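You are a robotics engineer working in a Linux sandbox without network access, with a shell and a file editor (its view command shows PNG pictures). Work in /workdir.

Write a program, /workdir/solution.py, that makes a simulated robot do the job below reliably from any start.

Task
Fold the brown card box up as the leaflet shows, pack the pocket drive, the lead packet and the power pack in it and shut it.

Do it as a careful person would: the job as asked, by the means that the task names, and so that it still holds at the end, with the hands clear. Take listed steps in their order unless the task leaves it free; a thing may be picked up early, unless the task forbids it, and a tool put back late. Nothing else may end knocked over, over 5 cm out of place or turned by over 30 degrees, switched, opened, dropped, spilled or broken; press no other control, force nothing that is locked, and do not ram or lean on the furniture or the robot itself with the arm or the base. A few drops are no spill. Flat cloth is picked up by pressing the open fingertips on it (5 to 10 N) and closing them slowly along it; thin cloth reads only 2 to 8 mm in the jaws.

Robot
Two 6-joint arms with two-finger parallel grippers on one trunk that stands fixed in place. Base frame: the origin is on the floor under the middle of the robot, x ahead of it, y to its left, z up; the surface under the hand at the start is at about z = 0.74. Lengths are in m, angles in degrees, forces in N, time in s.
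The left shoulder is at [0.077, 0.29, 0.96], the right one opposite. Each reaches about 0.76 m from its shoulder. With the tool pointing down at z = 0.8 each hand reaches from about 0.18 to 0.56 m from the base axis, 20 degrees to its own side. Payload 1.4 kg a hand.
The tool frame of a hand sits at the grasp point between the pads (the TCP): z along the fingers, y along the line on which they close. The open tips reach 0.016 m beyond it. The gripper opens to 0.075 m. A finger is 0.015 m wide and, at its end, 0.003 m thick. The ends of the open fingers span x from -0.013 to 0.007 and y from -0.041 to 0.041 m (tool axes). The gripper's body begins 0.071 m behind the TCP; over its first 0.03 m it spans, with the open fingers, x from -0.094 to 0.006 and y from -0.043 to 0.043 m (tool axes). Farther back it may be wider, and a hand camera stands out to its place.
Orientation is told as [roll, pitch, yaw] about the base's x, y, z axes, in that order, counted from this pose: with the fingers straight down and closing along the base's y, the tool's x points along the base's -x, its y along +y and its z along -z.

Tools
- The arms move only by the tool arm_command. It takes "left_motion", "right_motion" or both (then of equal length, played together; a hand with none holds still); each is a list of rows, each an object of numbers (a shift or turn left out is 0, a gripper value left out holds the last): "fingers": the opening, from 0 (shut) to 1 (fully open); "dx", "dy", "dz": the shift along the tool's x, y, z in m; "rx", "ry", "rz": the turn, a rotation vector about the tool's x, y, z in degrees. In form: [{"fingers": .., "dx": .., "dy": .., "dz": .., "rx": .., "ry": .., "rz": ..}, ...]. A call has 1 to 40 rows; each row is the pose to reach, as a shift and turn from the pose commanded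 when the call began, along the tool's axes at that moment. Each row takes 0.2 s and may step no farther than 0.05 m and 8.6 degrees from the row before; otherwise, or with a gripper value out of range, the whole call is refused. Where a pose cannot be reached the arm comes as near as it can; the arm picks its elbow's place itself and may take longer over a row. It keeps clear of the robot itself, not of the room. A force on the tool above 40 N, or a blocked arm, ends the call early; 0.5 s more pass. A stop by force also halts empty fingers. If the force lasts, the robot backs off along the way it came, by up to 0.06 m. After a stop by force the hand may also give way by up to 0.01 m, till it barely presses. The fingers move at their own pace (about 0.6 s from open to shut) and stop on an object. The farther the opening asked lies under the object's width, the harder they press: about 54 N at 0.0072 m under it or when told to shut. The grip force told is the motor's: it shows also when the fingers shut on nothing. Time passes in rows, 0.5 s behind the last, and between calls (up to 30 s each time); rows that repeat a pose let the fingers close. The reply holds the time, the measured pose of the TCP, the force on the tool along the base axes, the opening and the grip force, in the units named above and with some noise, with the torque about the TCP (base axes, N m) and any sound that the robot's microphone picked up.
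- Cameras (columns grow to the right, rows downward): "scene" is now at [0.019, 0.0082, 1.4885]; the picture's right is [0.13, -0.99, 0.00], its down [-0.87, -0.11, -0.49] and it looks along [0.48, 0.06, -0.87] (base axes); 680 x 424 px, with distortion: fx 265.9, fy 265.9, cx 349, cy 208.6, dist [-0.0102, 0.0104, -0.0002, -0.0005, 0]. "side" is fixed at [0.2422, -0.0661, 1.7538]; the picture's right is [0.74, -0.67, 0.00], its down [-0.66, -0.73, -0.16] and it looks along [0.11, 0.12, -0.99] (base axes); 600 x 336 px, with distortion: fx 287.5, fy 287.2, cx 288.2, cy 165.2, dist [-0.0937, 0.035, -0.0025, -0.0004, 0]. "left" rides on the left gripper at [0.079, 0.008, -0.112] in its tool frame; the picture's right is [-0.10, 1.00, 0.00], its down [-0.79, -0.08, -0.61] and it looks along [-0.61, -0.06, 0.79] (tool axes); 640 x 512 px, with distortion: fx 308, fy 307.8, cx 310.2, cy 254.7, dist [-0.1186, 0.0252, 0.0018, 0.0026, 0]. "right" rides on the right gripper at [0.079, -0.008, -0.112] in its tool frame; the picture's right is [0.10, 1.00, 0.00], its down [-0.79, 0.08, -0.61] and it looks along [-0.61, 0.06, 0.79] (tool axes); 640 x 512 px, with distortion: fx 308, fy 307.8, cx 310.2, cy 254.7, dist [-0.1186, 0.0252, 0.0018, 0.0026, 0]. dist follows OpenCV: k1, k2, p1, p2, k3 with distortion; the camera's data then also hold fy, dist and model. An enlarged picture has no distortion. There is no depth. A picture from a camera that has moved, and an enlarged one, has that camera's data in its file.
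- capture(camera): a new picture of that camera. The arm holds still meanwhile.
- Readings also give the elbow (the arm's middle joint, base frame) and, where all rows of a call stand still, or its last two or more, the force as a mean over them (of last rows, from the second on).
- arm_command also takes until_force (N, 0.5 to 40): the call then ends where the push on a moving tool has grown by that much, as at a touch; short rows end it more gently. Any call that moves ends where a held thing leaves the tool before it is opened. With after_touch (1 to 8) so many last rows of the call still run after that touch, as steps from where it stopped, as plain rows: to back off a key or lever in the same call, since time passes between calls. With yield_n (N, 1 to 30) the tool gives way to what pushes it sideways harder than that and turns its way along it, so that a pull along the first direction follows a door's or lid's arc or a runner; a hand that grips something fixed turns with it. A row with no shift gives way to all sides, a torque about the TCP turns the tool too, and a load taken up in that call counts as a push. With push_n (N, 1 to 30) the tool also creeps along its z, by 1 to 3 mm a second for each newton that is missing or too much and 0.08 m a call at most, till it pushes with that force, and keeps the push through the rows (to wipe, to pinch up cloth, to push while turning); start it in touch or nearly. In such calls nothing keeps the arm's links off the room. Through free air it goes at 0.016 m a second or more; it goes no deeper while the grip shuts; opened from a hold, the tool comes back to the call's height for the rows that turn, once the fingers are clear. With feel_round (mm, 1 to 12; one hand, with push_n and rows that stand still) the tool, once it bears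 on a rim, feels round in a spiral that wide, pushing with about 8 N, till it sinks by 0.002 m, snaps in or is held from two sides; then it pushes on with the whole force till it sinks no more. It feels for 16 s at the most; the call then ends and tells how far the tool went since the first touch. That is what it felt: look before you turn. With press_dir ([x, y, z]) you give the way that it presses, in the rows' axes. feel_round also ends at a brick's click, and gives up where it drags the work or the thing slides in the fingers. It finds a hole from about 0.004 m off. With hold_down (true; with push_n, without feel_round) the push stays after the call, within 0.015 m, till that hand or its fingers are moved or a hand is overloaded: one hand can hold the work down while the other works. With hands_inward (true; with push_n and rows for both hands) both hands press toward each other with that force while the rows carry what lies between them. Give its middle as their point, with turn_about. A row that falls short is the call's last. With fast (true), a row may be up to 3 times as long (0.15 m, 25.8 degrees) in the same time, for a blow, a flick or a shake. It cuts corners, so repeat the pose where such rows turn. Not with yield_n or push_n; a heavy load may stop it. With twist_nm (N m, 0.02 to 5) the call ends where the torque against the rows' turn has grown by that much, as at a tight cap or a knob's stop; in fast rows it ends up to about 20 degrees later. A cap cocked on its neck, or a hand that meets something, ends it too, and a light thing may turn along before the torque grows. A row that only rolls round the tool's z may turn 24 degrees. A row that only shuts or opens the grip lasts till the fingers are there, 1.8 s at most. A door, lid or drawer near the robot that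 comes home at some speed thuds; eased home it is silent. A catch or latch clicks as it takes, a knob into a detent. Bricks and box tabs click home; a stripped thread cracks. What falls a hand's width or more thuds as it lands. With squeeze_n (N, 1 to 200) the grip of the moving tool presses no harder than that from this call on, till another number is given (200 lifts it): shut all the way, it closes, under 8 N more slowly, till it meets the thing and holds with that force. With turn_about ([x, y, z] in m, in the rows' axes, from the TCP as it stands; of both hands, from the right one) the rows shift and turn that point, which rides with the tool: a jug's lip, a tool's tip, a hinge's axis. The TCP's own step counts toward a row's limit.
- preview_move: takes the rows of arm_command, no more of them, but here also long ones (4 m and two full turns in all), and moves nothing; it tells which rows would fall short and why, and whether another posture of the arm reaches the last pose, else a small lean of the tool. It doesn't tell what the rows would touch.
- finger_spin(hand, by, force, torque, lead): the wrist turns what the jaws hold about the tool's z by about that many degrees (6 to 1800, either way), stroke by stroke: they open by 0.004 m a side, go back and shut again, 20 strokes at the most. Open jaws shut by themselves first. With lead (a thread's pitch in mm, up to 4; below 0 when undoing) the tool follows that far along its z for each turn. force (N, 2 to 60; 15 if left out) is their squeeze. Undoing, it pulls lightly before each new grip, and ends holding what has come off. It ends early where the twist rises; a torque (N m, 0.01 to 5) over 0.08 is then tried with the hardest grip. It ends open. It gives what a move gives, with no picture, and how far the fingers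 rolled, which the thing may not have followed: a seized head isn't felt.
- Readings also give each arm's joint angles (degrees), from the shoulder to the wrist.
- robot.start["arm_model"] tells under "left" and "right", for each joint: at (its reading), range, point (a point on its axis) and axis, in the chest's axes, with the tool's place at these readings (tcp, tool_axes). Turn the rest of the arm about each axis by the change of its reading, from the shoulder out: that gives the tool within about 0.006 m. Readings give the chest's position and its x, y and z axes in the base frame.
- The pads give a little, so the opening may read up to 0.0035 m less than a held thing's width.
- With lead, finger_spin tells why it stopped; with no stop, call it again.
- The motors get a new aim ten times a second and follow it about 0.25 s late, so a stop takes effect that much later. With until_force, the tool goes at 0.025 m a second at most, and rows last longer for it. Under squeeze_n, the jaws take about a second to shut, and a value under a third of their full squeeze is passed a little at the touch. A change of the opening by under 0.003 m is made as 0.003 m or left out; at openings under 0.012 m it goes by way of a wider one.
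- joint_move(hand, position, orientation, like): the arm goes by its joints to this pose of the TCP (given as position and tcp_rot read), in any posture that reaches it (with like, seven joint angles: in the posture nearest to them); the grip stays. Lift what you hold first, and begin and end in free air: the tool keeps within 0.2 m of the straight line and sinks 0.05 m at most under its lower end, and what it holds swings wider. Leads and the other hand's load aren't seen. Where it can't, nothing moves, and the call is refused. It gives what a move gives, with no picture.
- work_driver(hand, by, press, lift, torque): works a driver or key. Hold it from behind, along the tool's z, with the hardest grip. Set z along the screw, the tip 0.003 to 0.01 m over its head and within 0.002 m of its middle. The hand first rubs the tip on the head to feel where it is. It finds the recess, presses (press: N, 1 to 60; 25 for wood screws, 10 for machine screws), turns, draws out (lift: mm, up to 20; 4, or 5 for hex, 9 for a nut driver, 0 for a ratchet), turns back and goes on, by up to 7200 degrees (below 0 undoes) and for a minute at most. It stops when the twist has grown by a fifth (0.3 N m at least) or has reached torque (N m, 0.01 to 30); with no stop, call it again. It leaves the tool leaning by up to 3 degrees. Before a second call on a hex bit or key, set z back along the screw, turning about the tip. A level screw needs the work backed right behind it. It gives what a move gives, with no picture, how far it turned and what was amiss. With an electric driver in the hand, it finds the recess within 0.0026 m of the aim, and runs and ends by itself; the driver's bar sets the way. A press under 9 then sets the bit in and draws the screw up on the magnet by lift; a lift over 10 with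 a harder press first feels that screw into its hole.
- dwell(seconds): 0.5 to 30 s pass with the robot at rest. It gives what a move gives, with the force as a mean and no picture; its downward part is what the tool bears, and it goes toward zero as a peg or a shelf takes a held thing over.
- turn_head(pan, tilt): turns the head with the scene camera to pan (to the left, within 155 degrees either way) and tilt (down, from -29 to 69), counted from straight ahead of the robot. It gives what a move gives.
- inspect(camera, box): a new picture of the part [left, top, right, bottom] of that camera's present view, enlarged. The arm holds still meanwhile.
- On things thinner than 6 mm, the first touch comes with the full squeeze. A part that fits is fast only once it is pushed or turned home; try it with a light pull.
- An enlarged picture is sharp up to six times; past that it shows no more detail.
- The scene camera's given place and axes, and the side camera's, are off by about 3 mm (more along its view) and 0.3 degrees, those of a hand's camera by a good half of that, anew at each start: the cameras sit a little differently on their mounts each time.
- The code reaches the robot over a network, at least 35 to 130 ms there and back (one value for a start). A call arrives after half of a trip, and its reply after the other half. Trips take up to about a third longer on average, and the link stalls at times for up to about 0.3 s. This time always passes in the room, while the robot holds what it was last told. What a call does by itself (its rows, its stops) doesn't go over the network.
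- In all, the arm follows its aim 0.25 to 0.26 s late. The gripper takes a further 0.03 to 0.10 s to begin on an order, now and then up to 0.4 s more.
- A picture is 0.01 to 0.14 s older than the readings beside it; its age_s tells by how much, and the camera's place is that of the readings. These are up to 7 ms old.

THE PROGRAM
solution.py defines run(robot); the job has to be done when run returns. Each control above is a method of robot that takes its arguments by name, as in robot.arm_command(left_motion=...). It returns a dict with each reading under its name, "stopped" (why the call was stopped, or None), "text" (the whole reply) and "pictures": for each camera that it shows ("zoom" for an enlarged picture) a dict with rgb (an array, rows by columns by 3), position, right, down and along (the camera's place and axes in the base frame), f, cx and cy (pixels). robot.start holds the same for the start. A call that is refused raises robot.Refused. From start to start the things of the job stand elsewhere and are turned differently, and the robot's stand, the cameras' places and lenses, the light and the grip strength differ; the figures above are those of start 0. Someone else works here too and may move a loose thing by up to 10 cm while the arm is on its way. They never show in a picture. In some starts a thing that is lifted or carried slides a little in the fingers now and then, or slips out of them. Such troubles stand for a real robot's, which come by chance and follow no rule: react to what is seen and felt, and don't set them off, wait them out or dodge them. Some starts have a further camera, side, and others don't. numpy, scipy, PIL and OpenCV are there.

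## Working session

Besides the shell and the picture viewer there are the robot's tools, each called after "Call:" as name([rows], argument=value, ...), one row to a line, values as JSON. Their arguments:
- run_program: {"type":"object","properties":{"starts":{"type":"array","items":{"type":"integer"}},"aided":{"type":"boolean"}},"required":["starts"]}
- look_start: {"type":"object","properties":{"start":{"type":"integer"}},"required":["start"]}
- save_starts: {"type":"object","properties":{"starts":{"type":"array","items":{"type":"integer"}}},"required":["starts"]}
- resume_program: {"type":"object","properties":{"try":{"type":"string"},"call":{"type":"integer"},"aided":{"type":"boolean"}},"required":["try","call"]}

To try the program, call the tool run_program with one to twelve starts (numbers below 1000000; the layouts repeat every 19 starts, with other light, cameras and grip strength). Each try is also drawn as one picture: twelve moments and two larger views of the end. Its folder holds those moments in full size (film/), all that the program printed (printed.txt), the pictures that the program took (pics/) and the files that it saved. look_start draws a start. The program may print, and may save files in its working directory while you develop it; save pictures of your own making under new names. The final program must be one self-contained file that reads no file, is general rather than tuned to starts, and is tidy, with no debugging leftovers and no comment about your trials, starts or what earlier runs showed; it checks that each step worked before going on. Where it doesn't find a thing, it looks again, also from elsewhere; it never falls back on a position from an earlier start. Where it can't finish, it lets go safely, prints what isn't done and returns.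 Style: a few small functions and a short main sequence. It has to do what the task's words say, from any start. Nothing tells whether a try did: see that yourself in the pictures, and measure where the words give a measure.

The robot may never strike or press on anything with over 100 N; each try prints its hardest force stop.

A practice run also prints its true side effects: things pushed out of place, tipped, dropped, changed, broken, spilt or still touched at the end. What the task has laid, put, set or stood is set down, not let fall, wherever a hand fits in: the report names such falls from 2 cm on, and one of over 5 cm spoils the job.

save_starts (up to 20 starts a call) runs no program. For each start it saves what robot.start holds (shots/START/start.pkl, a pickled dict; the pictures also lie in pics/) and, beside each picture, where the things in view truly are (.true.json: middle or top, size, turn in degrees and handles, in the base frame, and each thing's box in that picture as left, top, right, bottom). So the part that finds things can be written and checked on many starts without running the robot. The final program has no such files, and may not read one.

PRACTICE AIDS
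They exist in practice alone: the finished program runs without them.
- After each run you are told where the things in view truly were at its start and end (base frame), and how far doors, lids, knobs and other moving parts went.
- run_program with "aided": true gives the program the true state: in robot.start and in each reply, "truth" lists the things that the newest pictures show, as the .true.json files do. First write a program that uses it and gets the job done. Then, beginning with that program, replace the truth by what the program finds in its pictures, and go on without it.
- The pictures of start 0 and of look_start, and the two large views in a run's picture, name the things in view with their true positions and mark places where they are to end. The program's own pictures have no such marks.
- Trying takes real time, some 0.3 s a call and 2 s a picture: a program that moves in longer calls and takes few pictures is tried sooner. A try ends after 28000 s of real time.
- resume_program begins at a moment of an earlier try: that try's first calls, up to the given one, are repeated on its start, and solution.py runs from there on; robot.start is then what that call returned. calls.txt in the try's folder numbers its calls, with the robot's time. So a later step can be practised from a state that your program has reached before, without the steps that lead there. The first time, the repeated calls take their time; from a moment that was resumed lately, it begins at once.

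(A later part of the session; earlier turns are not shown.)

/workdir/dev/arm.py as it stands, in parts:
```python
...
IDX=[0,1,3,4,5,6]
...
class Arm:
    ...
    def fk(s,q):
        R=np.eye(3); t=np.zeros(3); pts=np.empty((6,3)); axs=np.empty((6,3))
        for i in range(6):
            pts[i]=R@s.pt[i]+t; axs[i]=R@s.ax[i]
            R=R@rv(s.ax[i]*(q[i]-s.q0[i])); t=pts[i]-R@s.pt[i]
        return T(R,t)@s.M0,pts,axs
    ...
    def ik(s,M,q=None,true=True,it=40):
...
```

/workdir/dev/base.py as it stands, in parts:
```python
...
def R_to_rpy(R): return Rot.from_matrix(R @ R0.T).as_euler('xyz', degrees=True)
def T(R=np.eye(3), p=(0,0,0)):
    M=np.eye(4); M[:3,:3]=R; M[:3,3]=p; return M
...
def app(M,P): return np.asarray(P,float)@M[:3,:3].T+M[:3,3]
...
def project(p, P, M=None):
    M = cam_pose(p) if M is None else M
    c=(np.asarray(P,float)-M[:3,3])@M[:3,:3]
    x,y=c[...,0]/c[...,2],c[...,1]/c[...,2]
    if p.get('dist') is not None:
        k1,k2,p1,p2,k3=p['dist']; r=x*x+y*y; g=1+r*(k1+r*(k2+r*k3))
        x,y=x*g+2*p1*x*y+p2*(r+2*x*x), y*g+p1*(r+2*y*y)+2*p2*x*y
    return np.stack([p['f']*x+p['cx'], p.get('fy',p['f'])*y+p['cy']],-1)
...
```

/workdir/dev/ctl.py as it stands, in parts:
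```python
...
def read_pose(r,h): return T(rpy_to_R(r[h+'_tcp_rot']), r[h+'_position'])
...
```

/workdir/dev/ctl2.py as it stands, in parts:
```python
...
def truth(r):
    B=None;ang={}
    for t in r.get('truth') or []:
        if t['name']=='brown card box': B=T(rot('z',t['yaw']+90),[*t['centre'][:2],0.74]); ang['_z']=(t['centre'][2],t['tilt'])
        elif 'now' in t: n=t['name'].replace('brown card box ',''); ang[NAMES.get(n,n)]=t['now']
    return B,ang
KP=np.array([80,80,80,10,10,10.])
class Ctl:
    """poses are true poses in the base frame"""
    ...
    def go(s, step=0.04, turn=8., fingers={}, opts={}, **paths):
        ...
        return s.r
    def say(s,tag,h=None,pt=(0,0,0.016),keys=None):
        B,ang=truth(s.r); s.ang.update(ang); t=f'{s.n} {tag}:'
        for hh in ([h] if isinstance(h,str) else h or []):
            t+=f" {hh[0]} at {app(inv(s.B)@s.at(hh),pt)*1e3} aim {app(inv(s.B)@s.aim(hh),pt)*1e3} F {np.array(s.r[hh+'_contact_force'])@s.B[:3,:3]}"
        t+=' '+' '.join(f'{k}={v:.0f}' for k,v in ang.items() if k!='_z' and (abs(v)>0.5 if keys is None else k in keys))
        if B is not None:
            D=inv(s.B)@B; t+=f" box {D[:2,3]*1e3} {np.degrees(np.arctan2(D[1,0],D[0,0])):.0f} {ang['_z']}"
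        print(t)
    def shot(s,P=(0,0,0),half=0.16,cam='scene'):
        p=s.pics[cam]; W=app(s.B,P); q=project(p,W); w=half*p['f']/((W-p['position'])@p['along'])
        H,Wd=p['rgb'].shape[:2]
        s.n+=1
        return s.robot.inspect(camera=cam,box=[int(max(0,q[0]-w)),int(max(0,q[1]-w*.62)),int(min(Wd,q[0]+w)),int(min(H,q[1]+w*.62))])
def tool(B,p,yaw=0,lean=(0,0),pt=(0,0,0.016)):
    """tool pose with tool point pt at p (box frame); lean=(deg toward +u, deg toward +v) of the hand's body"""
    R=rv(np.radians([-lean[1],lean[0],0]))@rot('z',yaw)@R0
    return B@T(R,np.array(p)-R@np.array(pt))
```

```bash
cd /workdir; sed -i 's/KP=np.array(\[80,80,80,10,10,10.\])/KP=np.array([250,250,250,12,13,10.])/' dev/ctl2.py
python3 - <<'E'
s=open('/workdir/dev/ctl2.py').read()
s=s.replace("    def say(","""    def sync(s):
        for h in s.arm:
            M=s.cmd[h]@T(p=(0,0,-0.002)); s.r=s.robot.joint_move(hand=h,position=M[:3,3].tolist(),orientation=R_to_rpy(M[:3,:3]).tolist()); s.cmd[h]=M; s.n+=1
    def wait(s,t):
        s.r=s.robot.dwell(seconds=t); s.n+=1; s.log.append((-s.n,dict(s.cmd),s.r))
    def say(""")
open('/workdir/dev/ctl2.py','w').write(s)
E
cat > solution.py <<'E'
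import sys; sys.path.insert(0,'/workdir/dev')
from ctl2 import *
def run(robot):
    c=Ctl(robot,pickle.load(open('/workdir/dev/cal0.pkl','rb'))); B=c.B; c.pics=robot.start['pictures']
    c.sync()
    A=(0.002,0.0385,0.016); TIP=(0,0,0.016)
    f=lambda *F: B[:3,:3]@np.array(F,float)
    L=lambda v,z,u=0,lean=5: tool(B,[u,v,z],0,(0,lean),A)
    H=lambda z: tool(B,[0,0.0,z],0,(0,-30))
    c.go(left=L(0.155,0.1),right=H(0.1),fingers={'right':0})
    c.shot()
    c.go(right=H(0.012),step=0.02); c.wait(1)
    c.go(right=[H(0.004),H(0.003)]); c.wait(1)
    for F in ((0,0,-5),(0,0,-10),(0,0,-15),(0,0,-20),(6,0,-20),(-6,0,-20),(0,6,-20),(0,-6,-20),(0,0,-15)):
        c.go(right=(H(0.003),f(*F),TIP),step=0.003,turn=1.5); c.wait(1); c.say('r','right')
    B=c.B=truth(c.r)[0]
    N=4
    c.go(left=L(0.147,0.01,-0.1),step=0.02)
    c.go(left=[L(0.147,0.002,-0.1),(L(0.146,0,-0.1),f(0,0,-3),A),(L(0.139,0,-0.1),f(0,-3,-4),A),(L(0.1378,0,-0.1),f(0,-N,-4),A)]); c.say('e','left',A)
    r=0.03
    c.go(left=[(L(0.1378,r*np.sin(a),-0.0706-r*np.cos(a)),f(0,-N,0),A) for a in np.radians([0,5,10,20,30,45,60])],step=0.003); c.say('e','left',A)
    c.go(left=L(0.16,0.03,-0.09),step=0.01); c.say('rel')
    c.wait(5); c.say('5s')
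    P=(0,0.003,0.016)
    def E(a,r,dz=0):
        a=np.radians(a); return tool(B,[-0.0706-r*np.cos(a)-0.0013*np.sin(a),0.117,0.0013+r*np.sin(a)+dz],90,(-25,10),P)
    c.go(left=L(0.16,0.08,-0.09),fingers={'left':0})
    c.go(left=E(10,0.075,0.06)); c.go(left=E(10,0.075))
    c.shot((-0.08,0.11,0.02),0.12)
    for tgt,t in ((70,0),(90,0),(90,0),(90,10),(110,0),(130,0),(130,10),(150,0),(165,0)):
        c.go(left=[E(a,0.045) for a in range(20,tgt+1,10)]+[E(tgt,0.045)],step=0.01)
        if t: c.wait(t)
        c.say(f'push {tgt} {t}','left',P)
        c.go(left=[E(a,0.045) for a in range(tgt,19,-10)],step=0.01); c.say('   rel',keys=['lfe','ls'])
        c.wait(8); c.say('   8s',keys=['lfe','ls'])
    pickle.dump((robot.start,c.log),open('log.pkl','wb'))
E
cat > last.sh <<'E'
#!/bin/bash
ls -d /workdir/runs/* | tail -${1:-1} | head -1
E
chmod +x last.sh
```

```text
(no output)
```

Call:
run_program(starts=[0], aided=true)

```text
start 0: the program ran to its end; ended at 216 s after 64 calls; force stops 0; side effects: kit box is still touched; picture: runs/008_start0/film.png
truly, at the start (base frame, m): brown card box middle [0.368, 0.021, 0.741], turned -106.0 degrees; pocket drive middle [0.368, -0.213, 0.748], turned 147.0 degrees; brown card box inside top [0.37, 0.02, 0.743], turned -106.0 degrees; lead packet middle [0.513, -0.221, 0.751], turned 63.0 degrees; power pack middle [0.315, 0.229, 0.753], turned -51.0 degrees; brown card box left front ear middle [0.307, 0.161, 0.741], turned to -0.0 degrees (shut 90.0, open 0.0); brown card box front wall middle [0.276, 0.047, 0.741], turned to -0.0 degrees (shut 90.0, open 0.0); brown card box wall top middle [0.252, 0.054, 0.741], turned to -0.0 degrees (shut 90.0, open 0.0); brown card box left side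 middle [0.401, 0.134, 0.741], turned to 0.0 degrees (shut 90.0, open 0.0); brown card box inner wall middle [0.229, 0.061, 0.741], turned to 0.0 degrees (shut 90.0, open 0.0); brown card box right side middle [0.336, -0.093, 0.741], turned to 0.0 degrees (shut 90.0, open 0.0); brown card box right back ear middle [0.427, -0.119, 0.741], turned to 0.0 degrees (shut 90.0, open 0.0); brown card box right front ear middle [0.242, -0.065, 0.741], turned to -0.0 degrees (shut 90.0, open 0.0); brown card box left back ear middle [0.492, 0.108, 0.741], turned to 0.0 degrees (shut 90.0, open 0.0); brown card box right lid wing middle [0.52, -0.135, 0.741], turned to 0.0 degrees (shut 90.0, open 0.0); brown card box back wall middle [0.46, -0.006, 0.741], turned to -0.0 degrees (shut 90.0, open 0.0)
truly, at the end (base frame, m): brown card box middle [0.368, 0.021, 0.741], turned -106.0 degrees; pocket drive middle [0.368, -0.213, 0.748], turned 147.0 degrees; brown card box inside top [0.37, 0.021, 0.743], turned -106.0 degrees; lead packet middle [0.513, -0.221, 0.751], turned 63.0 degrees; power pack middle [0.315, 0.232, 0.753], turned -51.0 degrees; brown card box left front ear middle [0.307, 0.162, 0.742], turned to 0.5 degrees (shut 90.0, open 0.0); brown card box front wall middle [0.276, 0.048, 0.741], turned to -0.0 degrees (shut 90.0, open 0.0); brown card box back wall middle [0.46, -0.005, 0.741], turned to 0.0 degrees (shut 90.0, open 0.0); brown card box right side middle [0.336, -0.092, 0.741], turned to 0.0 degrees (shut 90.0, open 0.0); brown card box wall top middle [0.252, 0.055, 0.741], turned to -0.0 degrees (shut 90.0, open 0.0); brown card box left side middle [0.401, 0.135, 0.742], turned to 1.2 degrees (shut 90.0, open 0.0); brown card box inner wall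 middle [0.229, 0.061, 0.741], turned to 0.0 degrees (shut 90.0, open 0.0); brown card box right back ear middle [0.427, -0.118, 0.742], turned to 0.0 degrees (shut 90.0, open 0.0); brown card box right front ear middle [0.242, -0.065, 0.742], turned to -0.0 degrees (shut 90.0, open 0.0); brown card box left back ear middle [0.492, 0.108, 0.742], turned to 0.0 degrees (shut 90.0, open 0.0); blue usb plug middle [0.25, 0.328, 0.744], turned -90.0 degrees
truly, parts that move: brown card box left front ear turns from 90 (shut) to 0 (open) degrees: -0 at the start, -0 to 0.5 on the way, 0.5 at the end; brown card box front wall turns from 90 (shut) to 0 (open) degrees: -0 at the start, -0 to -0 on the way, -0 at the end; brown card box wall top turns from 90 (shut) to 0 (open) degrees: -0 at the start, -0 to -0 on the way, -0 at the end; brown card box left side turns from 90 (shut) to 0 (open) degrees: 0 at the start, 0 to 1.2 on the way, 1.2 at the end; brown card box inner wall turns from 90 (shut) to 0 (open) degrees: 0 at the start, 0 to 0 on the way, 0 at the end; brown card box right side turns from 90 (shut) to 0 (open) degrees: 0 at the start, 0 to 0 on the way, 0 at the end; brown card box right back ear turns from 90 (shut) to 0 (open) degrees: 0 at the start, 0 to 0 on the way, 0 at the end; brown card box right front ear turns from 90 (shut) to 0 (open) degrees: -0 at the start, -0 to -0 on the way, -0 at the end
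.4 -2. ] aim [-36.8 -57.3 -29.6] F [ 6.7  2.4 21. ]  box [0. 0.] 0 (0.741, 0)
22 r: r at [-3.5 -0.6  0.4] aim [ -2.5 -25.8 -22.3] F [-2.2 -5.2 20. ]  box [0. 0.] 0 (0.741, 0)
24 r: r at [-6.1 -7.3 -3.9] aim [-21.2 -74.7 -37.6] F [ 3.   5.1 22.7]  box [0. 0.] 0 (0.741, 0)
26 r: r at [-3.8 -2.6  0.1] aim [ -8.3 -36.9 -23.7] F [ 0.7 -0.6 18. ]  box [0. 0.] 0 (0.741, 0)
28 e: l at [-96.5 137.6  -0.4] aim [-94.3 123.4  -3.1] F [-0.3  6.4  2.1]  box [0. 0.] 0 (0.741, 0)
29 e: l at [-82.7 125.9  25.1] aim [-83.8 124.7  25.2] F [-3.5 -0.2 -0.4] ls=1 box [0. 0.] 0 (0.741, 0)
30 rel: ls=1 box [0. 0.] 0 (0.741, 0)
31 5s: ls=1 box [0. 0.] 0 (0.741, 0)
36 push 70 0: l at [-88.8 116.1  43.6] aim [-87.2 117.   43.6] F [-1.2  0.7 -0.3] ls=1 box [0. 0.] 0 (0.741, 0)
37    rel: lfe=0 ls=1 box [0. 0.] 0 (0.741, 0)
38    8s: lfe=0 ls=1 box [0. 0.] 0 (0.741, 0)
39 push 90 0: l at [-71.8 116.9  47.5] aim [-71.9 117.   46.3] F [-1.4  0.2  0.5] ls=1 box [0. 0.] 0 (0.741, 0)
40    rel: lfe=0 ls=1 box [0. 0.] 0 (0.741, 0)
41    8s: lfe=0 ls=1 box [0. 0.] 0 (0.741, 0)
42 push 90 0: l at [-72.8 117.3  45.8] aim [-71.9 117.   46.3] F [-0.6  1.   0.7] ls=1 box [0. 0.] 0 (0.741, 0)
43    rel: lfe=0 ls=1 box [0. 0.] 0 (0.741, 0)
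44    8s: lfe=0 ls=1 box [0. 0.] 0 (0.741, 0)
46 push 90 10: l at [-71.5 117.2  46.9] aim [-71.9 117.   46.3] F [-0.1  0.6 -0.3] ls=1 box [0. 0.] 0 (0.741, 0)
47    rel: lfe=0 ls=1 box [0. 0.] 0 (0.741, 0)
48    8s: lfe=0 ls=1 box [0. 0.] 0 (0.741, 0)
49 push 110 0: l at [-56.9 115.9  44.5] aim [-56.4 117.   43.6] F [-0.1  0.3  2.4] ls=1 box [0. 0.] 0 (0.741, 0)
50    rel: lfe=0 ls=1 box [0. 0.] 0 (0.741, 0)
51    8s: lfe=0 ls=1 box [0. 0.] 0 (0.741, 0)
52 push 130 0: l at [-43.9 115.7  36.2] aim [-42.7 117.   35.8] F [-2.2  0.1  1.1] ls=1 box [0. 0.] 0 (0.741, 0)
53    rel: lfe=0 ls=1 box [0. 0.] 0 (0.741, 0)
54    8s: lfe=0 ls=1 box [0. 0.] 0 (0.741, 0)
56 push 130 10: l at [-43.  116.4  35.2] aim [-42.7 117.   35.8] F [-0.6  0.3  0.4] ls=1 box [0. 0.] 0 (0.741, 0)
57    rel: lfe=0 ls=1 box [0. 0.] 0 (0.741, 0)
58    8s: lfe=0 ls=1 box [0. 0.] 0 (0.741, 0)
59 push 150 0: l at [-33.6 116.8  24.8] aim [-32.3 117.   23.8] F [-2.   0.3  1.5] ls=1 box [0. 0.] 0 (0.741, 0)
60    rel: lfe=0 ls=1 box [0. 0.] 0 (0.741, 0)
61    8s: lfe=0 ls=1 box [0. 0.] 0 (0.741, 0)
62 push 165 0: l at [-28.8 116.4  14.5] aim [-27.5 117.   13. ] F [-2.   0.1  1.9] ls=1 box [0. 0.] 0 (0.741, 0)
63    rel: lfe=0 ls=1 box [0. 0.] 0 (0.741, 0)
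64    8s: lfe=0 ls=1 box [0. 0.] 0 (0.741, 0)
```

```bash
cd /workdir; head -14 $(./last.sh)/printed.txt; python3 - <<'E'
import sys,glob; sys.path.insert(0,'/workdir/dev')
from ctl2 import *
np.set_printoptions(precision=2)
st,log=pickle.load(open(sorted(glob.glob('runs/*'))[-1]+'/log.pkl','rb'))
for h in ('right',):
    a=Arm(st['arm_model'][h]); X=[];Y=[]
    for n,cmd,r in [l for l in log if l[0]<0][:11]:
        q0=np.radians(r[h+'_joint angles'])[IDX]
        q=a.ik(read_pose(r,h),q0,true=False)[0]; qc=a.ik(cmd[h],q0,true=False)[0]
        M,p,ax=a.fk(q); tau=np.cross(ax,M[:3,3]-p)@np.array(r[h+'_contact_force'])+ax@np.array(r[h+'_torque'])
        print(n,r['t'],np.degrees(qc-q),-tau)
E
```

```text
10 r: r at [-1.7  0.3  2.7] aim [ -2.5 -11.9  -6.6] F [0.6 0.5 7. ]  box [0. 0.] 0 (0.741, 0)
12 r: r at [-2.7 -1.   1.5] aim [ -5.3 -24.2 -15.5] F [-1.5 -0.9 11. ]  box [0. 0.] 0 (0.741, 0)
14 r: r at [-4.  -2.2  0.1] aim [ -8.3 -36.9 -23.7] F [ 0.6 -1.5 17.4]  box [0. 0.] 0 (0.741, 0)
16 r: r at [-6.  -5.1 -2.1] aim [-11.5 -49.9 -31.2] F [ 1.   1.5 23.6]  box [0. 0.] 0 (0.741, 0)
18 r: r at [-0.1 -4.  -0.6] aim [ 14.4 -42.9 -30.4] F [-5.  -0.5 21.5]  box [1.  0.3] 0 (0.741, 0)
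20 r: r at [-8.8 -4.4 -2. ] aim [-36.8 -57.3 -29.6] F [ 6.7  2.4 21. ]  box [0. 0.] 0 (0.741, 0)
22 r: r at [-3.5 -0.6  0.4] aim [ -2.5 -25.8 -22.3] F [-2.2 -5.2 20. ]  box [0. 0.] 0 (0.741, 0)
24 r: r at [-6.1 -7.3 -3.9] aim [-21.2 -74.7 -37.6] F [ 3.   5.1 22.7]  box [0. 0.] 0 (0.741, 0)
26 r: r at [-3.8 -2.6  0.1] aim [ -8.3 -36.9 -23.7] F [ 0.7 -0.6 18. ]  box [0. 0.] 0 (0.741, 0)
28 e: l at [-96.5 137.6  -0.4] aim [-94.3 123.4  -3.1] F [-0.3  6.4  2.1]  box [0. 0.] 0 (0.741, 0)
29 e: l at [-82.7 125.9  25.1] aim [-83.8 124.7  25.2] F [-3.5 -0.2 -0.4] ls=1 box [0. 0.] 0 (0.741, 0)
30 rel: ls=1 box [0. 0.] 0 (0.741, 0)
31 5s: ls=1 box [0. 0.] 0 (0.741, 0)
36 push 70 0: l at [-88.8 116.1  43.6] aim [-87.2 117.   43.6] F [-1.2  0.7 -0.3] ls=1 box [0. 0.] 0 (0.741, 0)
-6 6.8 [-0.15  0.04 -0.   -0.05 -0.17 -0.06] [-0.52  0.4  -0.06 -0.13  0.29 -0.04]
-8 9.3 [-0.13  0.11  0.03 -0.11  0.14 -0.07] [ 0.1   1.26  0.35 -0.04  0.23 -0.07]
-10 12.7 [-0.1   0.45  0.15  2.11  2.03 -0.88] [ 0.16  3.02  1.96  0.66  0.45 -0.2 ]
-12 16.0 [-0.02  0.69  0.63  3.57  4.06 -1.48] [-0.39  4.29  2.04  0.54  1.05 -0.23]
-14 19.3 [ 0.05  0.99  0.81  5.51  6.13 -2.1 ] [ 0.53  7.13  3.94  1.22  1.21 -0.31]
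-16 22.7 [ 0.04  1.43  0.69  7.38  7.82 -2.75] [ 0.12 10.06  6.31  2.1   1.84 -0.62]
-18 26.6 [-0.14  1.38  0.47  4.03 11.43 -2.75] [-1.88  8.21  3.78  0.92  2.46 -0.49]
-20 32.4 [ 0.47  1.61  0.66 11.88  4.4  -2.65] [ 2.21  9.91  7.44  2.87  0.87 -0.58]
-22 37.7 [ 0.36  1.18  0.51  3.3   6.4  -1.47] [ 0.19  7.23  2.66  0.42  1.58 -0.27]
-24 43.5 [-0.21  1.61  0.98 12.21  9.25 -3.83] [ 0.11 10.63  7.83  3.    1.89 -0.68]
-26 48.4 [ 0.09  1.08  0.61  5.78  6.11 -1.93] [ 0.41  7.47  4.32  1.37  1.29 -0.39]
```

```bash
cd /workdir; sed -i 's/KP=np.array(\[250,250,250,12,13,10.\])/KP=np.array([280,420,330,14,13,10.])/' dev/ctl2.py
cat > solution.py <<'E'
import sys; sys.path.insert(0,'/workdir/dev')
from ctl2 import *
def run(robot):
    c=Ctl(robot,pickle.load(open('/workdir/dev/cal0.pkl','rb'))); B=c.B; c.pics=robot.start['pictures']
    c.sync()
    A=(0.002,0.0385,0.016); TIP=(0,0,0.016)
    f=lambda *F: B[:3,:3]@np.array(F,float)
    L=lambda v,z,u=0,lean=5: tool(B,[u,v,z],0,(0,lean),A)
    H=lambda z: tool(B,[0,0.0,z],0,(0,-30))
    c.go(left=L(0.155,0.1),right=H(0.1),fingers={'right':0})
    c.shot()
    c.go(right=H(0.012),step=0.02)
    c.go(right=[H(0.004),H(0.003),(H(0.002),f(0,0,-20),TIP)],step=0.003,turn=1.5); c.say('r','right')
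    first=True
    for N in (6,12):
      for lean in (-5,3,10,20,30):
        c.go(left=L(0.147,0.01,0,lean),step=0.02)
        c.go(left=[L(0.145,0.002,0,lean),(L(0.144,0,0,lean),f(0,0,-3),A),(L(0.1394,0,0,lean),f(0,-3,-4),A),(L(0.1394,0,0,lean),f(0,-N,-4),A)],step=0.008); c.say(f'N {N} lean {lean}','left',A)
        if N==12 and lean in (3,20):
            q=project(robot.capture(camera='left')['pictures']['left'],app(read_pose(c.r,'left'),A))
            robot.inspect(camera='left',box=[int(q[0]-50),int(q[1]-40),int(q[0]+50),int(q[1]+40)])
        c.go(left=[(L(0.1394,0,0,lean),f(0,-N,0),A),(L(0.139,0.007,0,lean),f(0,-N,2),A)],step=0.003); c.say('     up','left',A)
        c.go(left=L(0.15,0.005,0,lean),step=0.03); c.say('     rel')
    pickle.dump((robot.start,c.log),open('log.pkl','wb'))
E
```

```text
(no output)
```

Call:
run_program(starts=[0], aided=true)

```text
start 0: the program ran to its end; ended at 68 s after 50 calls; force stops 0; side effects: kit box is still touched; picture: runs/009_start0/film.png
truly, at the start (base frame, m): brown card box middle [0.368, 0.021, 0.741], turned -106.0 degrees; pocket drive middle [0.368, -0.213, 0.748], turned 147.0 degrees; brown card box inside top [0.37, 0.02, 0.743], turned -106.0 degrees; lead packet middle [0.513, -0.221, 0.751], turned 63.0 degrees; power pack middle [0.315, 0.229, 0.753], turned -51.0 degrees; brown card box left front ear middle [0.307, 0.161, 0.741], turned to -0.0 degrees (shut 90.0, open 0.0); brown card box front wall middle [0.276, 0.047, 0.741], turned to -0.0 degrees (shut 90.0, open 0.0); brown card box wall top middle [0.252, 0.054, 0.741], turned to -0.0 degrees (shut 90.0, open 0.0); brown card box left side middle [0.401, 0.134, 0.741], turned to 0.0 degrees (shut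 90.0, open 0.0); brown card box inner wall middle [0.229, 0.061, 0.741], turned to 0.0 degrees (shut 90.0, open 0.0); brown card box right side middle [0.336, -0.093, 0.741], turned to 0.0 degrees (shut 90.0, open 0.0); brown card box right back ear middle [0.427, -0.119, 0.741], turned to 0.0 degrees (shut 90.0, open 0.0); brown card box right front ear middle [0.242, -0.065, 0.741], turned to -0.0 degrees (shut 90.0, open 0.0); brown card box left back ear middle [0.492, 0.108, 0.741], turned to 0.0 degrees (shut 90.0, open 0.0); brown card box right lid wing middle [0.52, -0.135, 0.741], turned to 0.0 degrees (shut 90.0, open 0.0); brown card box back wall middle [0.46, -0.006, 0.741], turned to -0.0 degrees (shut 90.0, open 0.0)
truly, at the end (base frame, m): brown card box middle [0.368, 0.02, 0.741], turned -106.0 degrees; pocket drive middle [0.368, -0.213, 0.748], turned 147.0 degrees; brown card box inside top [0.369, 0.019, 0.743], turned -106.0 degrees; lead packet middle [0.513, -0.221, 0.751], turned 63.0 degrees; power pack middle [0.315, 0.229, 0.753], turned -51.0 degrees; brown card box left side middle [0.401, 0.133, 0.742], turned to 0.2 degrees (shut 90.0, open 0.0); brown card box front wall middle [0.276, 0.046, 0.741], turned to -0.0 degrees (shut 90.0, open 0.0); brown card box back wall middle [0.46, -0.007, 0.741], turned to 0.0 degrees (shut 90.0, open 0.0); brown card box left back ear middle [0.492, 0.106, 0.742], turned to 0.0 degrees (shut 90.0, open 0.0); brown card box left front ear middle [0.307, 0.16, 0.742], turned to 0.0 degrees (shut 90.0, open 0.0); brown card box right side middle [0.335, -0.094, 0.741], turned to 0.0 degrees (shut 90.0, open 0.0); brown card box wall top middle [0.252, 0.053, 0.742], turned to -0.0 degrees (shut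 90.0, open 0.0); brown card box inner wall middle [0.228, 0.06, 0.741], turned to -0.0 degrees (shut 90.0, open 0.0); brown card box right back ear middle [0.426, -0.12, 0.742], turned to 0.0 degrees (shut 90.0, open 0.0); brown card box right front ear middle [0.241, -0.067, 0.742], turned to -0.0 degrees (shut 90.0, open 0.0); blue usb lead middle [0.405, 0.315, 0.743]
truly, parts that move: brown card box left front ear turns from 90 (shut) to 0 (open) degrees: -0 at the start, -0 to -0 on the way, 0 at the end; brown card box front wall turns from 90 (shut) to 0 (open) degrees: -0 at the start, -0 to -0 on the way, -0 at the end; brown card box wall top turns from 90 (shut) to 0 (open) degrees: -0 at the start, -0 to -0 on the way, -0 at the end; brown card box left side turns from 90 (shut) to 0 (open) degrees: 0 at the start, 0 to 8.1 on the way, 0.2 at the end; brown card box inner wall turns from 90 (shut) to 0 (open) degrees: 0 at the start, 0 to 0 on the way, -0 at the end; brown card box right side turns from 90 (shut) to 0 (open) degrees: 0 at the start, 0 to 0 on the way, 0 at the end; brown card box right back ear turns from 90 (shut) to 0 (open) degrees: 0 at the start, 0 to 0 on the way, 0 at the end; brown card box right front ear turns from 90 (shut) to 0 (open) degrees: -0 at the start, -0 to -0 on the way, -0 at the end
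1, 0)
9      up: l at [ -0.1 124.1   5.9] aim [  0.2 120.7   4.8] F [-1.9  1.3  0.9]  box [0. 0.] 0 (0.741, 0)
10      rel:  box [0. 0.] 0 (0.741, 0)
12 N 6 lean 3: l at [  2.4 138.4  -1.1] aim [  4.1 117.5  -3.9] F [-4.4  7.4  5.4]  box [0. 0.] 0 (0.741, 0)
13      up: l at [  2.4 138.2   5.2] aim [ -0.5 119.5   6.7] F [ 0.3  4.8 -2.6] ls=7 box [0. 0.] 0 (0.741, 0)
14      rel:  box [0. 0.] 0 (0.741, 0)
16 N 6 lean 10: l at [  1.6 138.4  -0.5] aim [  3.3 119.   -1.8] F [0.7 7.9 2. ]  box [0. 0.] 0 (0.741, 0)
17      up: l at [  1.2 138.3   5.2] aim [ -1.2 118.8   8.7] F [ 4.   5.4 -2.9] ls=7 box [0. 0.] 0 (0.741, 0)
18      rel:  box [0. 0.] 0 (0.741, 0)
20 N 6 lean 20: l at [  2.1 138.5  -0.4] aim [  2.3 121.6   0.5] F [-4.6  5.6  4.1]  box [0. 0.] 0 (0.741, 0)
21      up: l at [  1.6 137.8   6. ] aim [ -2.4 118.5  11.7] F [ 3.6  6.8 -2.4] ls=8 box [0. 0.] 0 (0.741, 0)
22      rel:  box [0. 0.] 0 (0.741, 0)
24 N 6 lean 30: l at [  3.2 138.3  -0. ] aim [  1.7 124.5   1.9] F [1.7 6.7 3.5]  box [0. 0.] 0 (0.741, 0)
25      up: l at [ -3.1 121.   13.1] aim [ -3.3 118.9  14.8] F [ 5.5  0.7 -2.1]  box [0. 0.] 0 (0.741, 0)
26      rel:  box [0. 0.] 0 (0.741, 0)
28 N 12 lean -5: l at [ -0.3 139.5   6.6] aim [ 6.5 96.1 -8.6] F [-1.8 17.1 16.9]  box [0. 0.] 0 (0.741, 0)
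29      up: l at [  0.7 111.7   2.7] aim [  1.7 100.6   2.3] F [ 1.6  0.1 -0.5]  box [0. 0.] 0 (0.741, 0)
30      rel:  box [0. 0.] 0 (0.741, 0)
32 N 12 lean 3: l at [  1.2 136.   -0.9] aim [ 4.9 97.1 -3.7] F [ 3.8 12.   4.8]  box [0. 0.] 0 (0.741, 0)
33      up: l at [  1.5 135.5   5.7] aim [ 0.3 99.2  6.7] F [ 0.4 11.8 -2.6] ls=7 box [ 0.3 -1. ] 0 (0.741, 0)
34      rel:  box [ 0.3 -1. ] 0 (0.741, 0)
36 N 12 lean 10: l at [  0.4 136.   -0.3] aim [ 3.3 98.8  0.3] F [ 2.2 10.1  1.6]  box [ 0.3 -1. ] 0 (0.741, 0)
37      up: l at [  0.3 135.2   5.8] aim [-1.2 98.7 10.8] F [ 1.  11.3 -2.4] ls=8 box [ 0.3 -1. ] 0 (0.741, 0)
38      rel: ls=1 box [ 0.3 -1. ] 0 (0.741, 0)
40 N 12 lean 20: l at [  2.3 135.6  -0.4] aim [  1.1 102.3   5.2] F [ 0.7 10.4  5.5]  box [ 0.3 -1. ] 0 (0.741, 0)
41      up: l at [  1.5 135.3   5.5] aim [-3.5 99.3 16.6] F [-1.1 10.2 -2.5] ls=7 box [ 0.3 -1. ] 0 (0.741, 0)
42      rel:  box [ 0.3 -1. ] 0 (0.741, 0)
44 N 12 lean 30: l at [  0.9 135.5  -0.1] aim [ -0.3 106.6   8.8] F [-2.2 10.8  4.3]  box [ 0.3 -1. ] 0 (0.741, 0)
45      up: l at [  0.5 134.7   7.3] aim [ -5.2 101.2  22.1] F [ 0.7 11.4 -2.5] ls=8 box [ 0.3 -1. ] 0 (0.741, 0)
46      rel:  box [ 0.3 -1. ] 0 (0.741, 0)
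```

```bash
cd /workdir
cat > solution.py <<'E'
import sys; sys.path.insert(0,'/workdir/dev')
from ctl2 import *
def run(robot):
    c=Ctl(robot,pickle.load(open('/workdir/dev/cal0.pkl','rb'))); B=c.B; c.pics=robot.start['pictures']
    c.sync()
    A=(0.002,0.0385,0.016); TIP=(0,0,0.016)
    f=lambda *F: B[:3,:3]@np.array(F,float)
    L=lambda v,z,u=0,lean=15: tool(B,[u,v,z],0,(0,lean),A)
    H=lambda z: tool(B,[0,0.0,z],0,(0,-30))
    c.go(left=L(0.155,0.1),right=H(0.1),fingers={'right':0})
    c.shot()
    c.go(right=H(0.012),step=0.02)
    c.go(right=[H(0.004),H(0.003),(H(0.002),f(0,0,-20),TIP)],step=0.003,turn=1.5); c.say('r','right')
    N=10; r=0.0427
    c.go(left=L(0.147,0.01),step=0.02)
    c.go(left=[L(0.145,0.002),(L(0.144,0),f(0,0,-3),A),(L(0.1394,0),f(0,-3,-4),A),(L(0.1394,0),f(0,-N,-4),A),(L(0.1394,0),f(0,-N,0),A)],step=0.008)
    for a in np.radians([10,20,30,40]):
        c.go(left=(L(0.0967+r*np.cos(a),r*np.sin(a)),f(0,-N*np.cos(a),-N*np.sin(a)+2.5),A),step=0.003); c.say('up','left',A)
    c.go(left=L(0.15,0.02),step=0.03); c.say('     rel')
    c.wait(8); c.say('     8s')
    P=(0.002,0.003,0.016)
    def E(a,r,dz=0):
        a=np.radians(a); return tool(B,[0,0.0967+r*np.cos(a)+0.0013*np.sin(a),0.0013+r*np.sin(a)+dz],0,(0,30),P)
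    c.go(left=E(0,0.06,0.06),fingers={'left':0}); c.go(left=[E(0,0.06,0.005),E(0,0.05,0),E(0,0.037,0)],step=0.005); c.say('under','left',P)
    for tgt,t in ((60,0),(90,0),(90,0),(90,10),(110,0),(130,0),(130,10),(150,0)):
        c.go(left=[E(a,0.035) for a in range(10,tgt+1,10)]+[(E(tgt,0.035),f(0,-2.5*np.sin(np.radians(tgt)),2.5*np.cos(np.radians(tgt))),P)],step=0.01)
        if t: c.wait(t)
        c.say(f'push {tgt} {t}','left',P)
        c.go(left=[E(a,0.035) for a in range(tgt,9,-10)],step=0.01); c.say('   rel',keys=['ls'])
        c.wait(8); c.say('   8s',keys=['ls'])
    c.wait(30); c.say('   30s',keys=['ls'])
    pickle.dump((robot.start,c.log),open('log.pkl','wb'))
E
```

```text
(no output)
```

Call:
run_program(starts=[0], aided=true)

```text
start 0: the program ran to its end; ended at 198 s after 43 calls; force stops 0; side effects: kit box is still touched; picture: runs/010_start0/film.png
truly, at the start (base frame, m): brown card box middle [0.368, 0.021, 0.741], turned -106.0 degrees; pocket drive middle [0.368, -0.213, 0.748], turned 147.0 degrees; brown card box inside top [0.37, 0.02, 0.743], turned -106.0 degrees; lead packet middle [0.513, -0.221, 0.751], turned 63.0 degrees; power pack middle [0.315, 0.229, 0.753], turned -51.0 degrees; brown card box left front ear middle [0.307, 0.161, 0.741], turned to -0.0 degrees (shut 90.0, open 0.0); brown card box front wall middle [0.276, 0.047, 0.741], turned to -0.0 degrees (shut 90.0, open 0.0); brown card box wall top middle [0.252, 0.054, 0.741], turned to -0.0 degrees (shut 90.0, open 0.0); brown card box left side middle [0.401, 0.134, 0.741], turned to 0.0 degrees (shut 90.0, open 0.0); brown card box inner wall middle [0.229, 0.061, 0.741], turned to 0.0 degrees (shut 90.0, open 0.0);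 brown card box right side middle [0.336, -0.093, 0.741], turned to 0.0 degrees (shut 90.0, open 0.0); brown card box right back ear middle [0.427, -0.119, 0.741], turned to 0.0 degrees (shut 90.0, open 0.0); brown card box right front ear middle [0.242, -0.065, 0.741], turned to -0.0 degrees (shut 90.0, open 0.0); brown card box left back ear middle [0.492, 0.108, 0.741], turned to 0.0 degrees (shut 90.0, open 0.0); brown card box right lid wing middle [0.52, -0.135, 0.741], turned to 0.0 degrees (shut 90.0, open 0.0); brown card box back wall middle [0.46, -0.006, 0.741], turned to -0.0 degrees (shut 90.0, open 0.0)
truly, at the end (base frame, m): brown card box middle [0.368, 0.019, 0.741], turned -106.0 degrees; pocket drive middle [0.368, -0.213, 0.748], turned 147.0 degrees; brown card box inside top [0.37, 0.019, 0.743], turned -106.0 degrees; lead packet middle [0.513, -0.221, 0.751], turned 63.0 degrees; power pack middle [0.315, 0.229, 0.753], turned -51.0 degrees; brown card box left side middle [0.401, 0.133, 0.741], turned to 0.0 degrees (shut 90.0, open 0.0); brown card box front wall middle [0.276, 0.046, 0.742], turned to 0.0 degrees (shut 90.0, open 0.0); brown card box back wall middle [0.46, -0.007, 0.741], turned to 0.0 degrees (shut 90.0, open 0.0); brown card box left back ear middle [0.492, 0.106, 0.742], turned to 0.0 degrees (shut 90.0, open 0.0); brown card box left front ear middle [0.307, 0.16, 0.742], turned to 0.0 degrees (shut 90.0, open 0.0); brown card box right side middle [0.336, -0.094, 0.742], turned to 0.0 degrees (shut 90.0, open 0.0); brown card box wall top middle [0.252, 0.053, 0.742], turned to -0.0 degrees (shut 90.0, open 0.0); brown card box inner wall middle [0.229, 0.059, 0.742], turned to -0.0 degrees (shut 90.0, open 0.0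); brown card box right front ear middle [0.242, -0.067, 0.742], turned to 0.0 degrees (shut 90.0, open 0.0); brown card box right back ear middle [0.427, -0.12, 0.742], turned to 0.0 degrees (shut 90.0, open 0.0); blue usb lead middle [0.405, 0.315, 0.743]
truly, parts that move: brown card box left front ear turns from 90 (shut) to 0 (open) degrees: -0 at the start, -0 to -0 on the way, 0 at the end; brown card box front wall turns from 90 (shut) to 0 (open) degrees: -0 at the start, -0 to -0 on the way, 0 at the end; brown card box wall top turns from 90 (shut) to 0 (open) degrees: -0 at the start, -0 to -0 on the way, -0 at the end; brown card box left side turns from 90 (shut) to 0 (open) degrees: 0 at the start, 0 to 14.1 on the way, 0 at the end; brown card box inner wall turns from 90 (shut) to 0 (open) degrees: 0 at the start, 0 to 0 on the way, -0 at the end; brown card box right side turns from 90 (shut) to 0 (open) degrees: 0 at the start, 0 to 0 on the way, 0 at the end; brown card box right back ear turns from 90 (shut) to 0 (open) degrees: 0 at the start, 0 to 0 on the way, 0 at the end; brown card box right front ear turns from 90 (shut) to 0 (open) degrees: -0 at the start, -0 to -0 on the way, 0 at the end
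6 r: r at [-4.  -3.5  0.2] aim [ -5.3 -42.  -25.6] F [ 0.  -0.1 17. ]  box [0. 0.] 0 (0.741, 0)
9 up: l at [  2.2 135.7   6. ] aim [ -1.2 105.9  11.9] F [ 3.   7.8 -2.4] ls=8 box [ 0.6 -1.9] 0 (0.741, 0)
10 up: l at [  2.6 134.6  11. ] aim [  0.2 105.8  17.7] F [ 0.   9.  -3.6] ls=14 box [ 0.6 -1.9] 0 (0.741, 0)
11 up: l at [  1.1 108.2  21.2] aim [  1.6 105.4  23.1] F [ 0.8  0.  -1.7]  box [ 0.6 -1.9] 0 (0.741, 0)
12 up: l at [  2.4 105.1  27.2] aim [  2.9 104.7  27.7] F [ 2.3  0.9 -0.6]  box [ 0.6 -1.9] 0 (0.741, 0)
13      rel:  box [ 0.6 -1.9] 0 (0.741, 0)
14      8s:  box [ 0.6 -1.9] 0 (0.741, 0)
16 under: l at [ -0.4 138.9   0.8] aim [  0.  133.7   1.3] F [3.1 4.4 2.1]  box [ 0.6 -1.9] 0 (0.741, 0)
17 push 60 0: l at [ -1.3 109.   35.7] aim [ -1.3 108.1  35.8] F [-1.   0.6  0.4]  box [ 0.6 -1.9] 0 (0.741, 0)
18    rel: ls=-0 box [ 0.6 -1.9] 0 (0.741, 0)
19    8s: ls=0 box [ 0.6 -1.9] 0 (0.741, 0)
20 push 90 0: l at [-0.7 92.5 40. ] aim [-0.3 91.5 39.3] F [ 5.   1.  -1.3]  box [ 0.6 -1.9] 0 (0.741, 0)
21    rel: ls=0 box [ 0.6 -1.9] 0 (0.741, 0)
22    8s: ls=0 box [ 0.6 -1.9] 0 (0.741, 0)
23 push 90 0: l at [-0.9 92.1 39.3] aim [-0.3 91.5 39.3] F [-2.3 -0.4  0.4]  box [ 0.6 -1.9] 0 (0.741, 0)
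24    rel: ls=0 box [ 0.6 -1.9] 0 (0.741, 0)
25    8s: ls=0 box [ 0.6 -1.9] 0 (0.741, 0)
27 push 90 10: l at [-0.9 91.7 38.5] aim [-0.3 91.5 39.3] F [1.2 0.4 0.2]  box [ 0.6 -1.9] 0 (0.741, 0)
28    rel: ls=0 box [ 0.6 -1.9] 0 (0.741, 0)
29    8s: ls=0 box [ 0.6 -1.9] 0 (0.741, 0)
30 push 110 0: l at [-0.4 82.9 35.4] aim [ 0.3 80.9 35.9] F [ 1.9  0.2 -1. ]  box [ 0.6 -1.9] 0 (0.741, 0)
31    rel: ls=0 box [ 0.6 -1.9] 0 (0.741, 0)
32    8s: ls=0 box [ 0.6 -1.9] 0 (0.741, 0)
33 push 130 0: l at [-0.7 73.4 28.3] aim [ 0.9 72.1 28.4] F [1.  1.1 0.7]  box [ 0.6 -1.9] 0 (0.741, 0)
34    rel: ls=0 box [ 0.6 -1.9] 0 (0.741, 0)
35    8s: ls=0 box [ 0.6 -1.9] 0 (0.741, 0)
37 push 130 10: l at [ 1.5 72.1 28.4] aim [ 0.9 72.1 28.4] F [-1.  -0.1  1.3]  box [ 0.6 -1.9] 0 (0.741, 0)
38    rel: ls=0 box [ 0.6 -1.9] 0 (0.741, 0)
39    8s: ls=0 box [ 0.6 -1.9] 0 (0.741, 0)
40 push 150 0: l at [ 0.6 65.8 17.2] aim [ 1.3 66.3 17.6] F [-3.5  0.6  0.7]  box [ 0.6 -1.9] 0 (0.741, 0)
41    rel: ls=0 box [ 0.6 -1.9] 0 (0.741, 0)
42    8s: ls=0 box [ 0.6 -1.9] 0 (0.741, 0)
43    30s: ls=0 box [ 0.6 -1.9] 0 (0.741, 0)
```

```bash
cd /workdir
cat > solution.py <<'E'
import sys; sys.path.insert(0,'/workdir/dev')
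from ctl2 import *
def run(robot):
    c=Ctl(robot,pickle.load(open('/workdir/dev/cal0.pkl','rb'))); B=c.B; c.pics=robot.start['pictures']
    c.sync()
    A=(0.002,0.0385,0.016); TIP=(0,0,0.016)
    f=lambda *F: B[:3,:3]@np.array(F,float)
    L=lambda v,z,u=0,lean=12: tool(B,[u,v,z],0,(0,lean),A)
    H=lambda z: tool(B,[0,0.0,z],0,(0,-30))
    c.go(left=L(0.155,0.1),right=H(0.1),fingers={'right':0})
    c.shot()
    c.go(right=H(0.012),step=0.02)
    c.go(right=[H(0.004),H(0.003),(H(0.002),f(0,0,-20),TIP)],step=0.003,turn=1.5); c.say('r','right')
    N=8; u=-0.102; r=0.0314
    c.go(left=L(0.147,0.01,u),step=0.02)
    c.go(left=[L(0.145,0.002,u),(L(0.143,0,u),f(0,0,-3),A),(L(0.1378,0,u),f(0,-3,-4),A),(L(0.1378,0,u),f(0,-N,-4),A)],step=0.008); c.say('e','left',A)
    c.go(left=[(L(0.1375,r*np.sin(a)+0.004*min(1,a*2),-0.0706-r*np.cos(a)),f(0,-N,0),A) for a in np.radians([0,10,20,35,50,65])],step=0.006); c.say('e','left',A)
    c.go(left=L(0.16,0.03,-0.085),step=0.02); c.say('rel')
    c.wait(5); c.say('5s')
    if c.ang['lfe']<12: return
    P=(0,0.003,0.016)
    def E(a,r,dz=0):
        a=np.radians(a); return tool(B,[-0.0706-r*np.cos(a)-0.0013*np.sin(a),0.117,0.0013+r*np.sin(a)+dz],90,(-25,10),P)
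    c.go(left=L(0.16,0.08,-0.09),fingers={'left':0})
    c.go(left=E(3,0.075,0.06)); c.go(left=[E(3,0.075),E(3,0.045)],step=0.01)
    c.shot((-0.08,0.11,0.02),0.12)
    for tgt,t in ((90,0),(90,0),(90,10),(110,0),(130,0),(130,10),(150,0),(165,0)):
        c.go(left=[E(a,0.045) for a in range(20,tgt+1,10)]+[E(tgt,0.045)],step=0.01)
        c.say(f'push {tgt} {t}','left',P)
        if t: c.wait(t)
        c.go(left=[E(a,0.045) for a in range(tgt,19,-10)],step=0.01); c.say('   rel',keys=['lfe','ls'])
        c.wait(8); c.say('   8s',keys=['lfe','ls'])
    c.wait(30); c.say('   30s',keys=['lfe','ls'])
E
```

```text
(no output)
```

Call:
run_program(starts=[0], aided=true)

```text
start 0: the program ran to its end; ended at 23 s after 11 calls; force stops 0; side effects: kit box is still touched; picture: runs/011_start0/film.png
truly, at the start (base frame, m): brown card box middle [0.368, 0.021, 0.741], turned -106.0 degrees; pocket drive middle [0.368, -0.213, 0.748], turned 147.0 degrees; brown card box inside top [0.37, 0.02, 0.743], turned -106.0 degrees; lead packet middle [0.513, -0.221, 0.751], turned 63.0 degrees; power pack middle [0.315, 0.229, 0.753], turned -51.0 degrees; brown card box left front ear middle [0.307, 0.161, 0.741], turned to -0.0 degrees (shut 90.0, open 0.0); brown card box front wall middle [0.276, 0.047, 0.741], turned to -0.0 degrees (shut 90.0, open 0.0); brown card box wall top middle [0.252, 0.054, 0.741], turned to -0.0 degrees (shut 90.0, open 0.0); brown card box left side middle [0.401, 0.134, 0.741], turned to 0.0 degrees (shut 90.0, open 0.0); brown card box inner wall middle [0.229, 0.061, 0.741], turned to 0.0 degrees (shut 90.0, open 0.0); brown card box right side middle [0.336, -0.093, 0.741], turned to 0.0 degrees (shut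 90.0, open 0.0); brown card box right back ear middle [0.427, -0.119, 0.741], turned to 0.0 degrees (shut 90.0, open 0.0); brown card box right front ear middle [0.242, -0.065, 0.741], turned to -0.0 degrees (shut 90.0, open 0.0); brown card box left back ear middle [0.492, 0.108, 0.741], turned to 0.0 degrees (shut 90.0, open 0.0); brown card box right lid wing middle [0.52, -0.135, 0.741], turned to 0.0 degrees (shut 90.0, open 0.0); brown card box back wall middle [0.46, -0.006, 0.741], turned to -0.0 degrees (shut 90.0, open 0.0)
truly, at the end (base frame, m): brown card box middle [0.368, 0.019, 0.741], turned -105.0 degrees; pocket drive middle [0.368, -0.213, 0.748], turned 147.0 degrees; brown card box inside top [0.37, 0.019, 0.743], turned -105.0 degrees; lead packet middle [0.513, -0.221, 0.751], turned 63.0 degrees; power pack middle [0.313, 0.234, 0.753], turned -54.0 degrees; brown card box left front ear middle [0.306, 0.159, 0.742], turned to 0.8 degrees (shut 90.0, open 0.0); brown card box front wall middle [0.276, 0.045, 0.742], turned to 0.0 degrees (shut 90.0, open 0.0); brown card box back wall middle [0.461, -0.006, 0.742], turned to 0.0 degrees (shut 90.0, open 0.0); brown card box left side middle [0.4, 0.133, 0.742], turned to 1.2 degrees (shut 90.0, open 0.0); brown card box right side middle [0.337, -0.094, 0.742], turned to 0.0 degrees (shut 90.0, open 0.0); brown card box wall top middle [0.252, 0.052, 0.742], turned to -0.0 degrees (shut 90.0, open 0.0); brown card box inner wall middle [0.229, 0.058, 0.742], turned to -0.0 degrees (shut 90.0, open 0.0); brown card box right front ear middle [0.243, -0.068, 0.742], turned to 0.0 degrees (shut 90.0, open 0.0); brown card box right back ear middle [0.429, -0.12, 0.742], turned to 0.0 degrees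 (shut 90.0, open 0.0); brown card box left back ear middle [0.492, 0.108, 0.742], turned to 0.0 degrees (shut 90.0, open 0.0); blue usb lead middle [0.405, 0.315, 0.743]
truly, parts that move: brown card box left front ear turns from 90 (shut) to 0 (open) degrees: -0 at the start, -0 to 0.8 on the way, 0.8 at the end; brown card box front wall turns from 90 (shut) to 0 (open) degrees: -0 at the start, -0 to -0 on the way, 0 at the end; brown card box wall top turns from 90 (shut) to 0 (open) degrees: -0 at the start, -0 to -0 on the way, -0 at the end; brown card box left side turns from 90 (shut) to 0 (open) degrees: 0 at the start, 0 to 1.2 on the way, 1.2 at the end; brown card box inner wall turns from 90 (shut) to 0 (open) degrees: 0 at the start, 0 to 0 on the way, -0 at the end; brown card box right side turns from 90 (shut) to 0 (open) degrees: 0 at the start, 0 to 0 on the way, 0 at the end; brown card box right back ear turns from 90 (shut) to 0 (open) degrees: 0 at the start, 0 to 0 on the way, 0 at the end; brown card box right front ear turns from 90 (shut) to 0 (open) degrees: -0 at the start, -0 to -0 on the way, 0 at the end
6 r: r at [-4.2 -3.9 -0.1] aim [ -5.3 -42.  -25.6] F [-0.5 -0.  18.6]  box [0. 0.] 0 (0.741, 0)
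8 e: l at [-99.6 134.6   0.1] aim [-97.6 112.9   0.2] F [-1.   6.1  1.2]  box [ 0.3 -1. ] 0 (0.741, 0)
9 e: l at [-82.7 112.4  34.1] aim [-83.1 112.2  34.3] F [-2.8 -0.2  0.2] lfe=1 ls=1 box [ 0.6 -1.9] 1 (0.741, 0)
10 rel: lfe=1 ls=1 box [ 0.6 -1.9] 1 (0.741, 0)
11 5s: lfe=1 ls=1 box [ 0.6 -1.9] 1 (0.741, 0)
```

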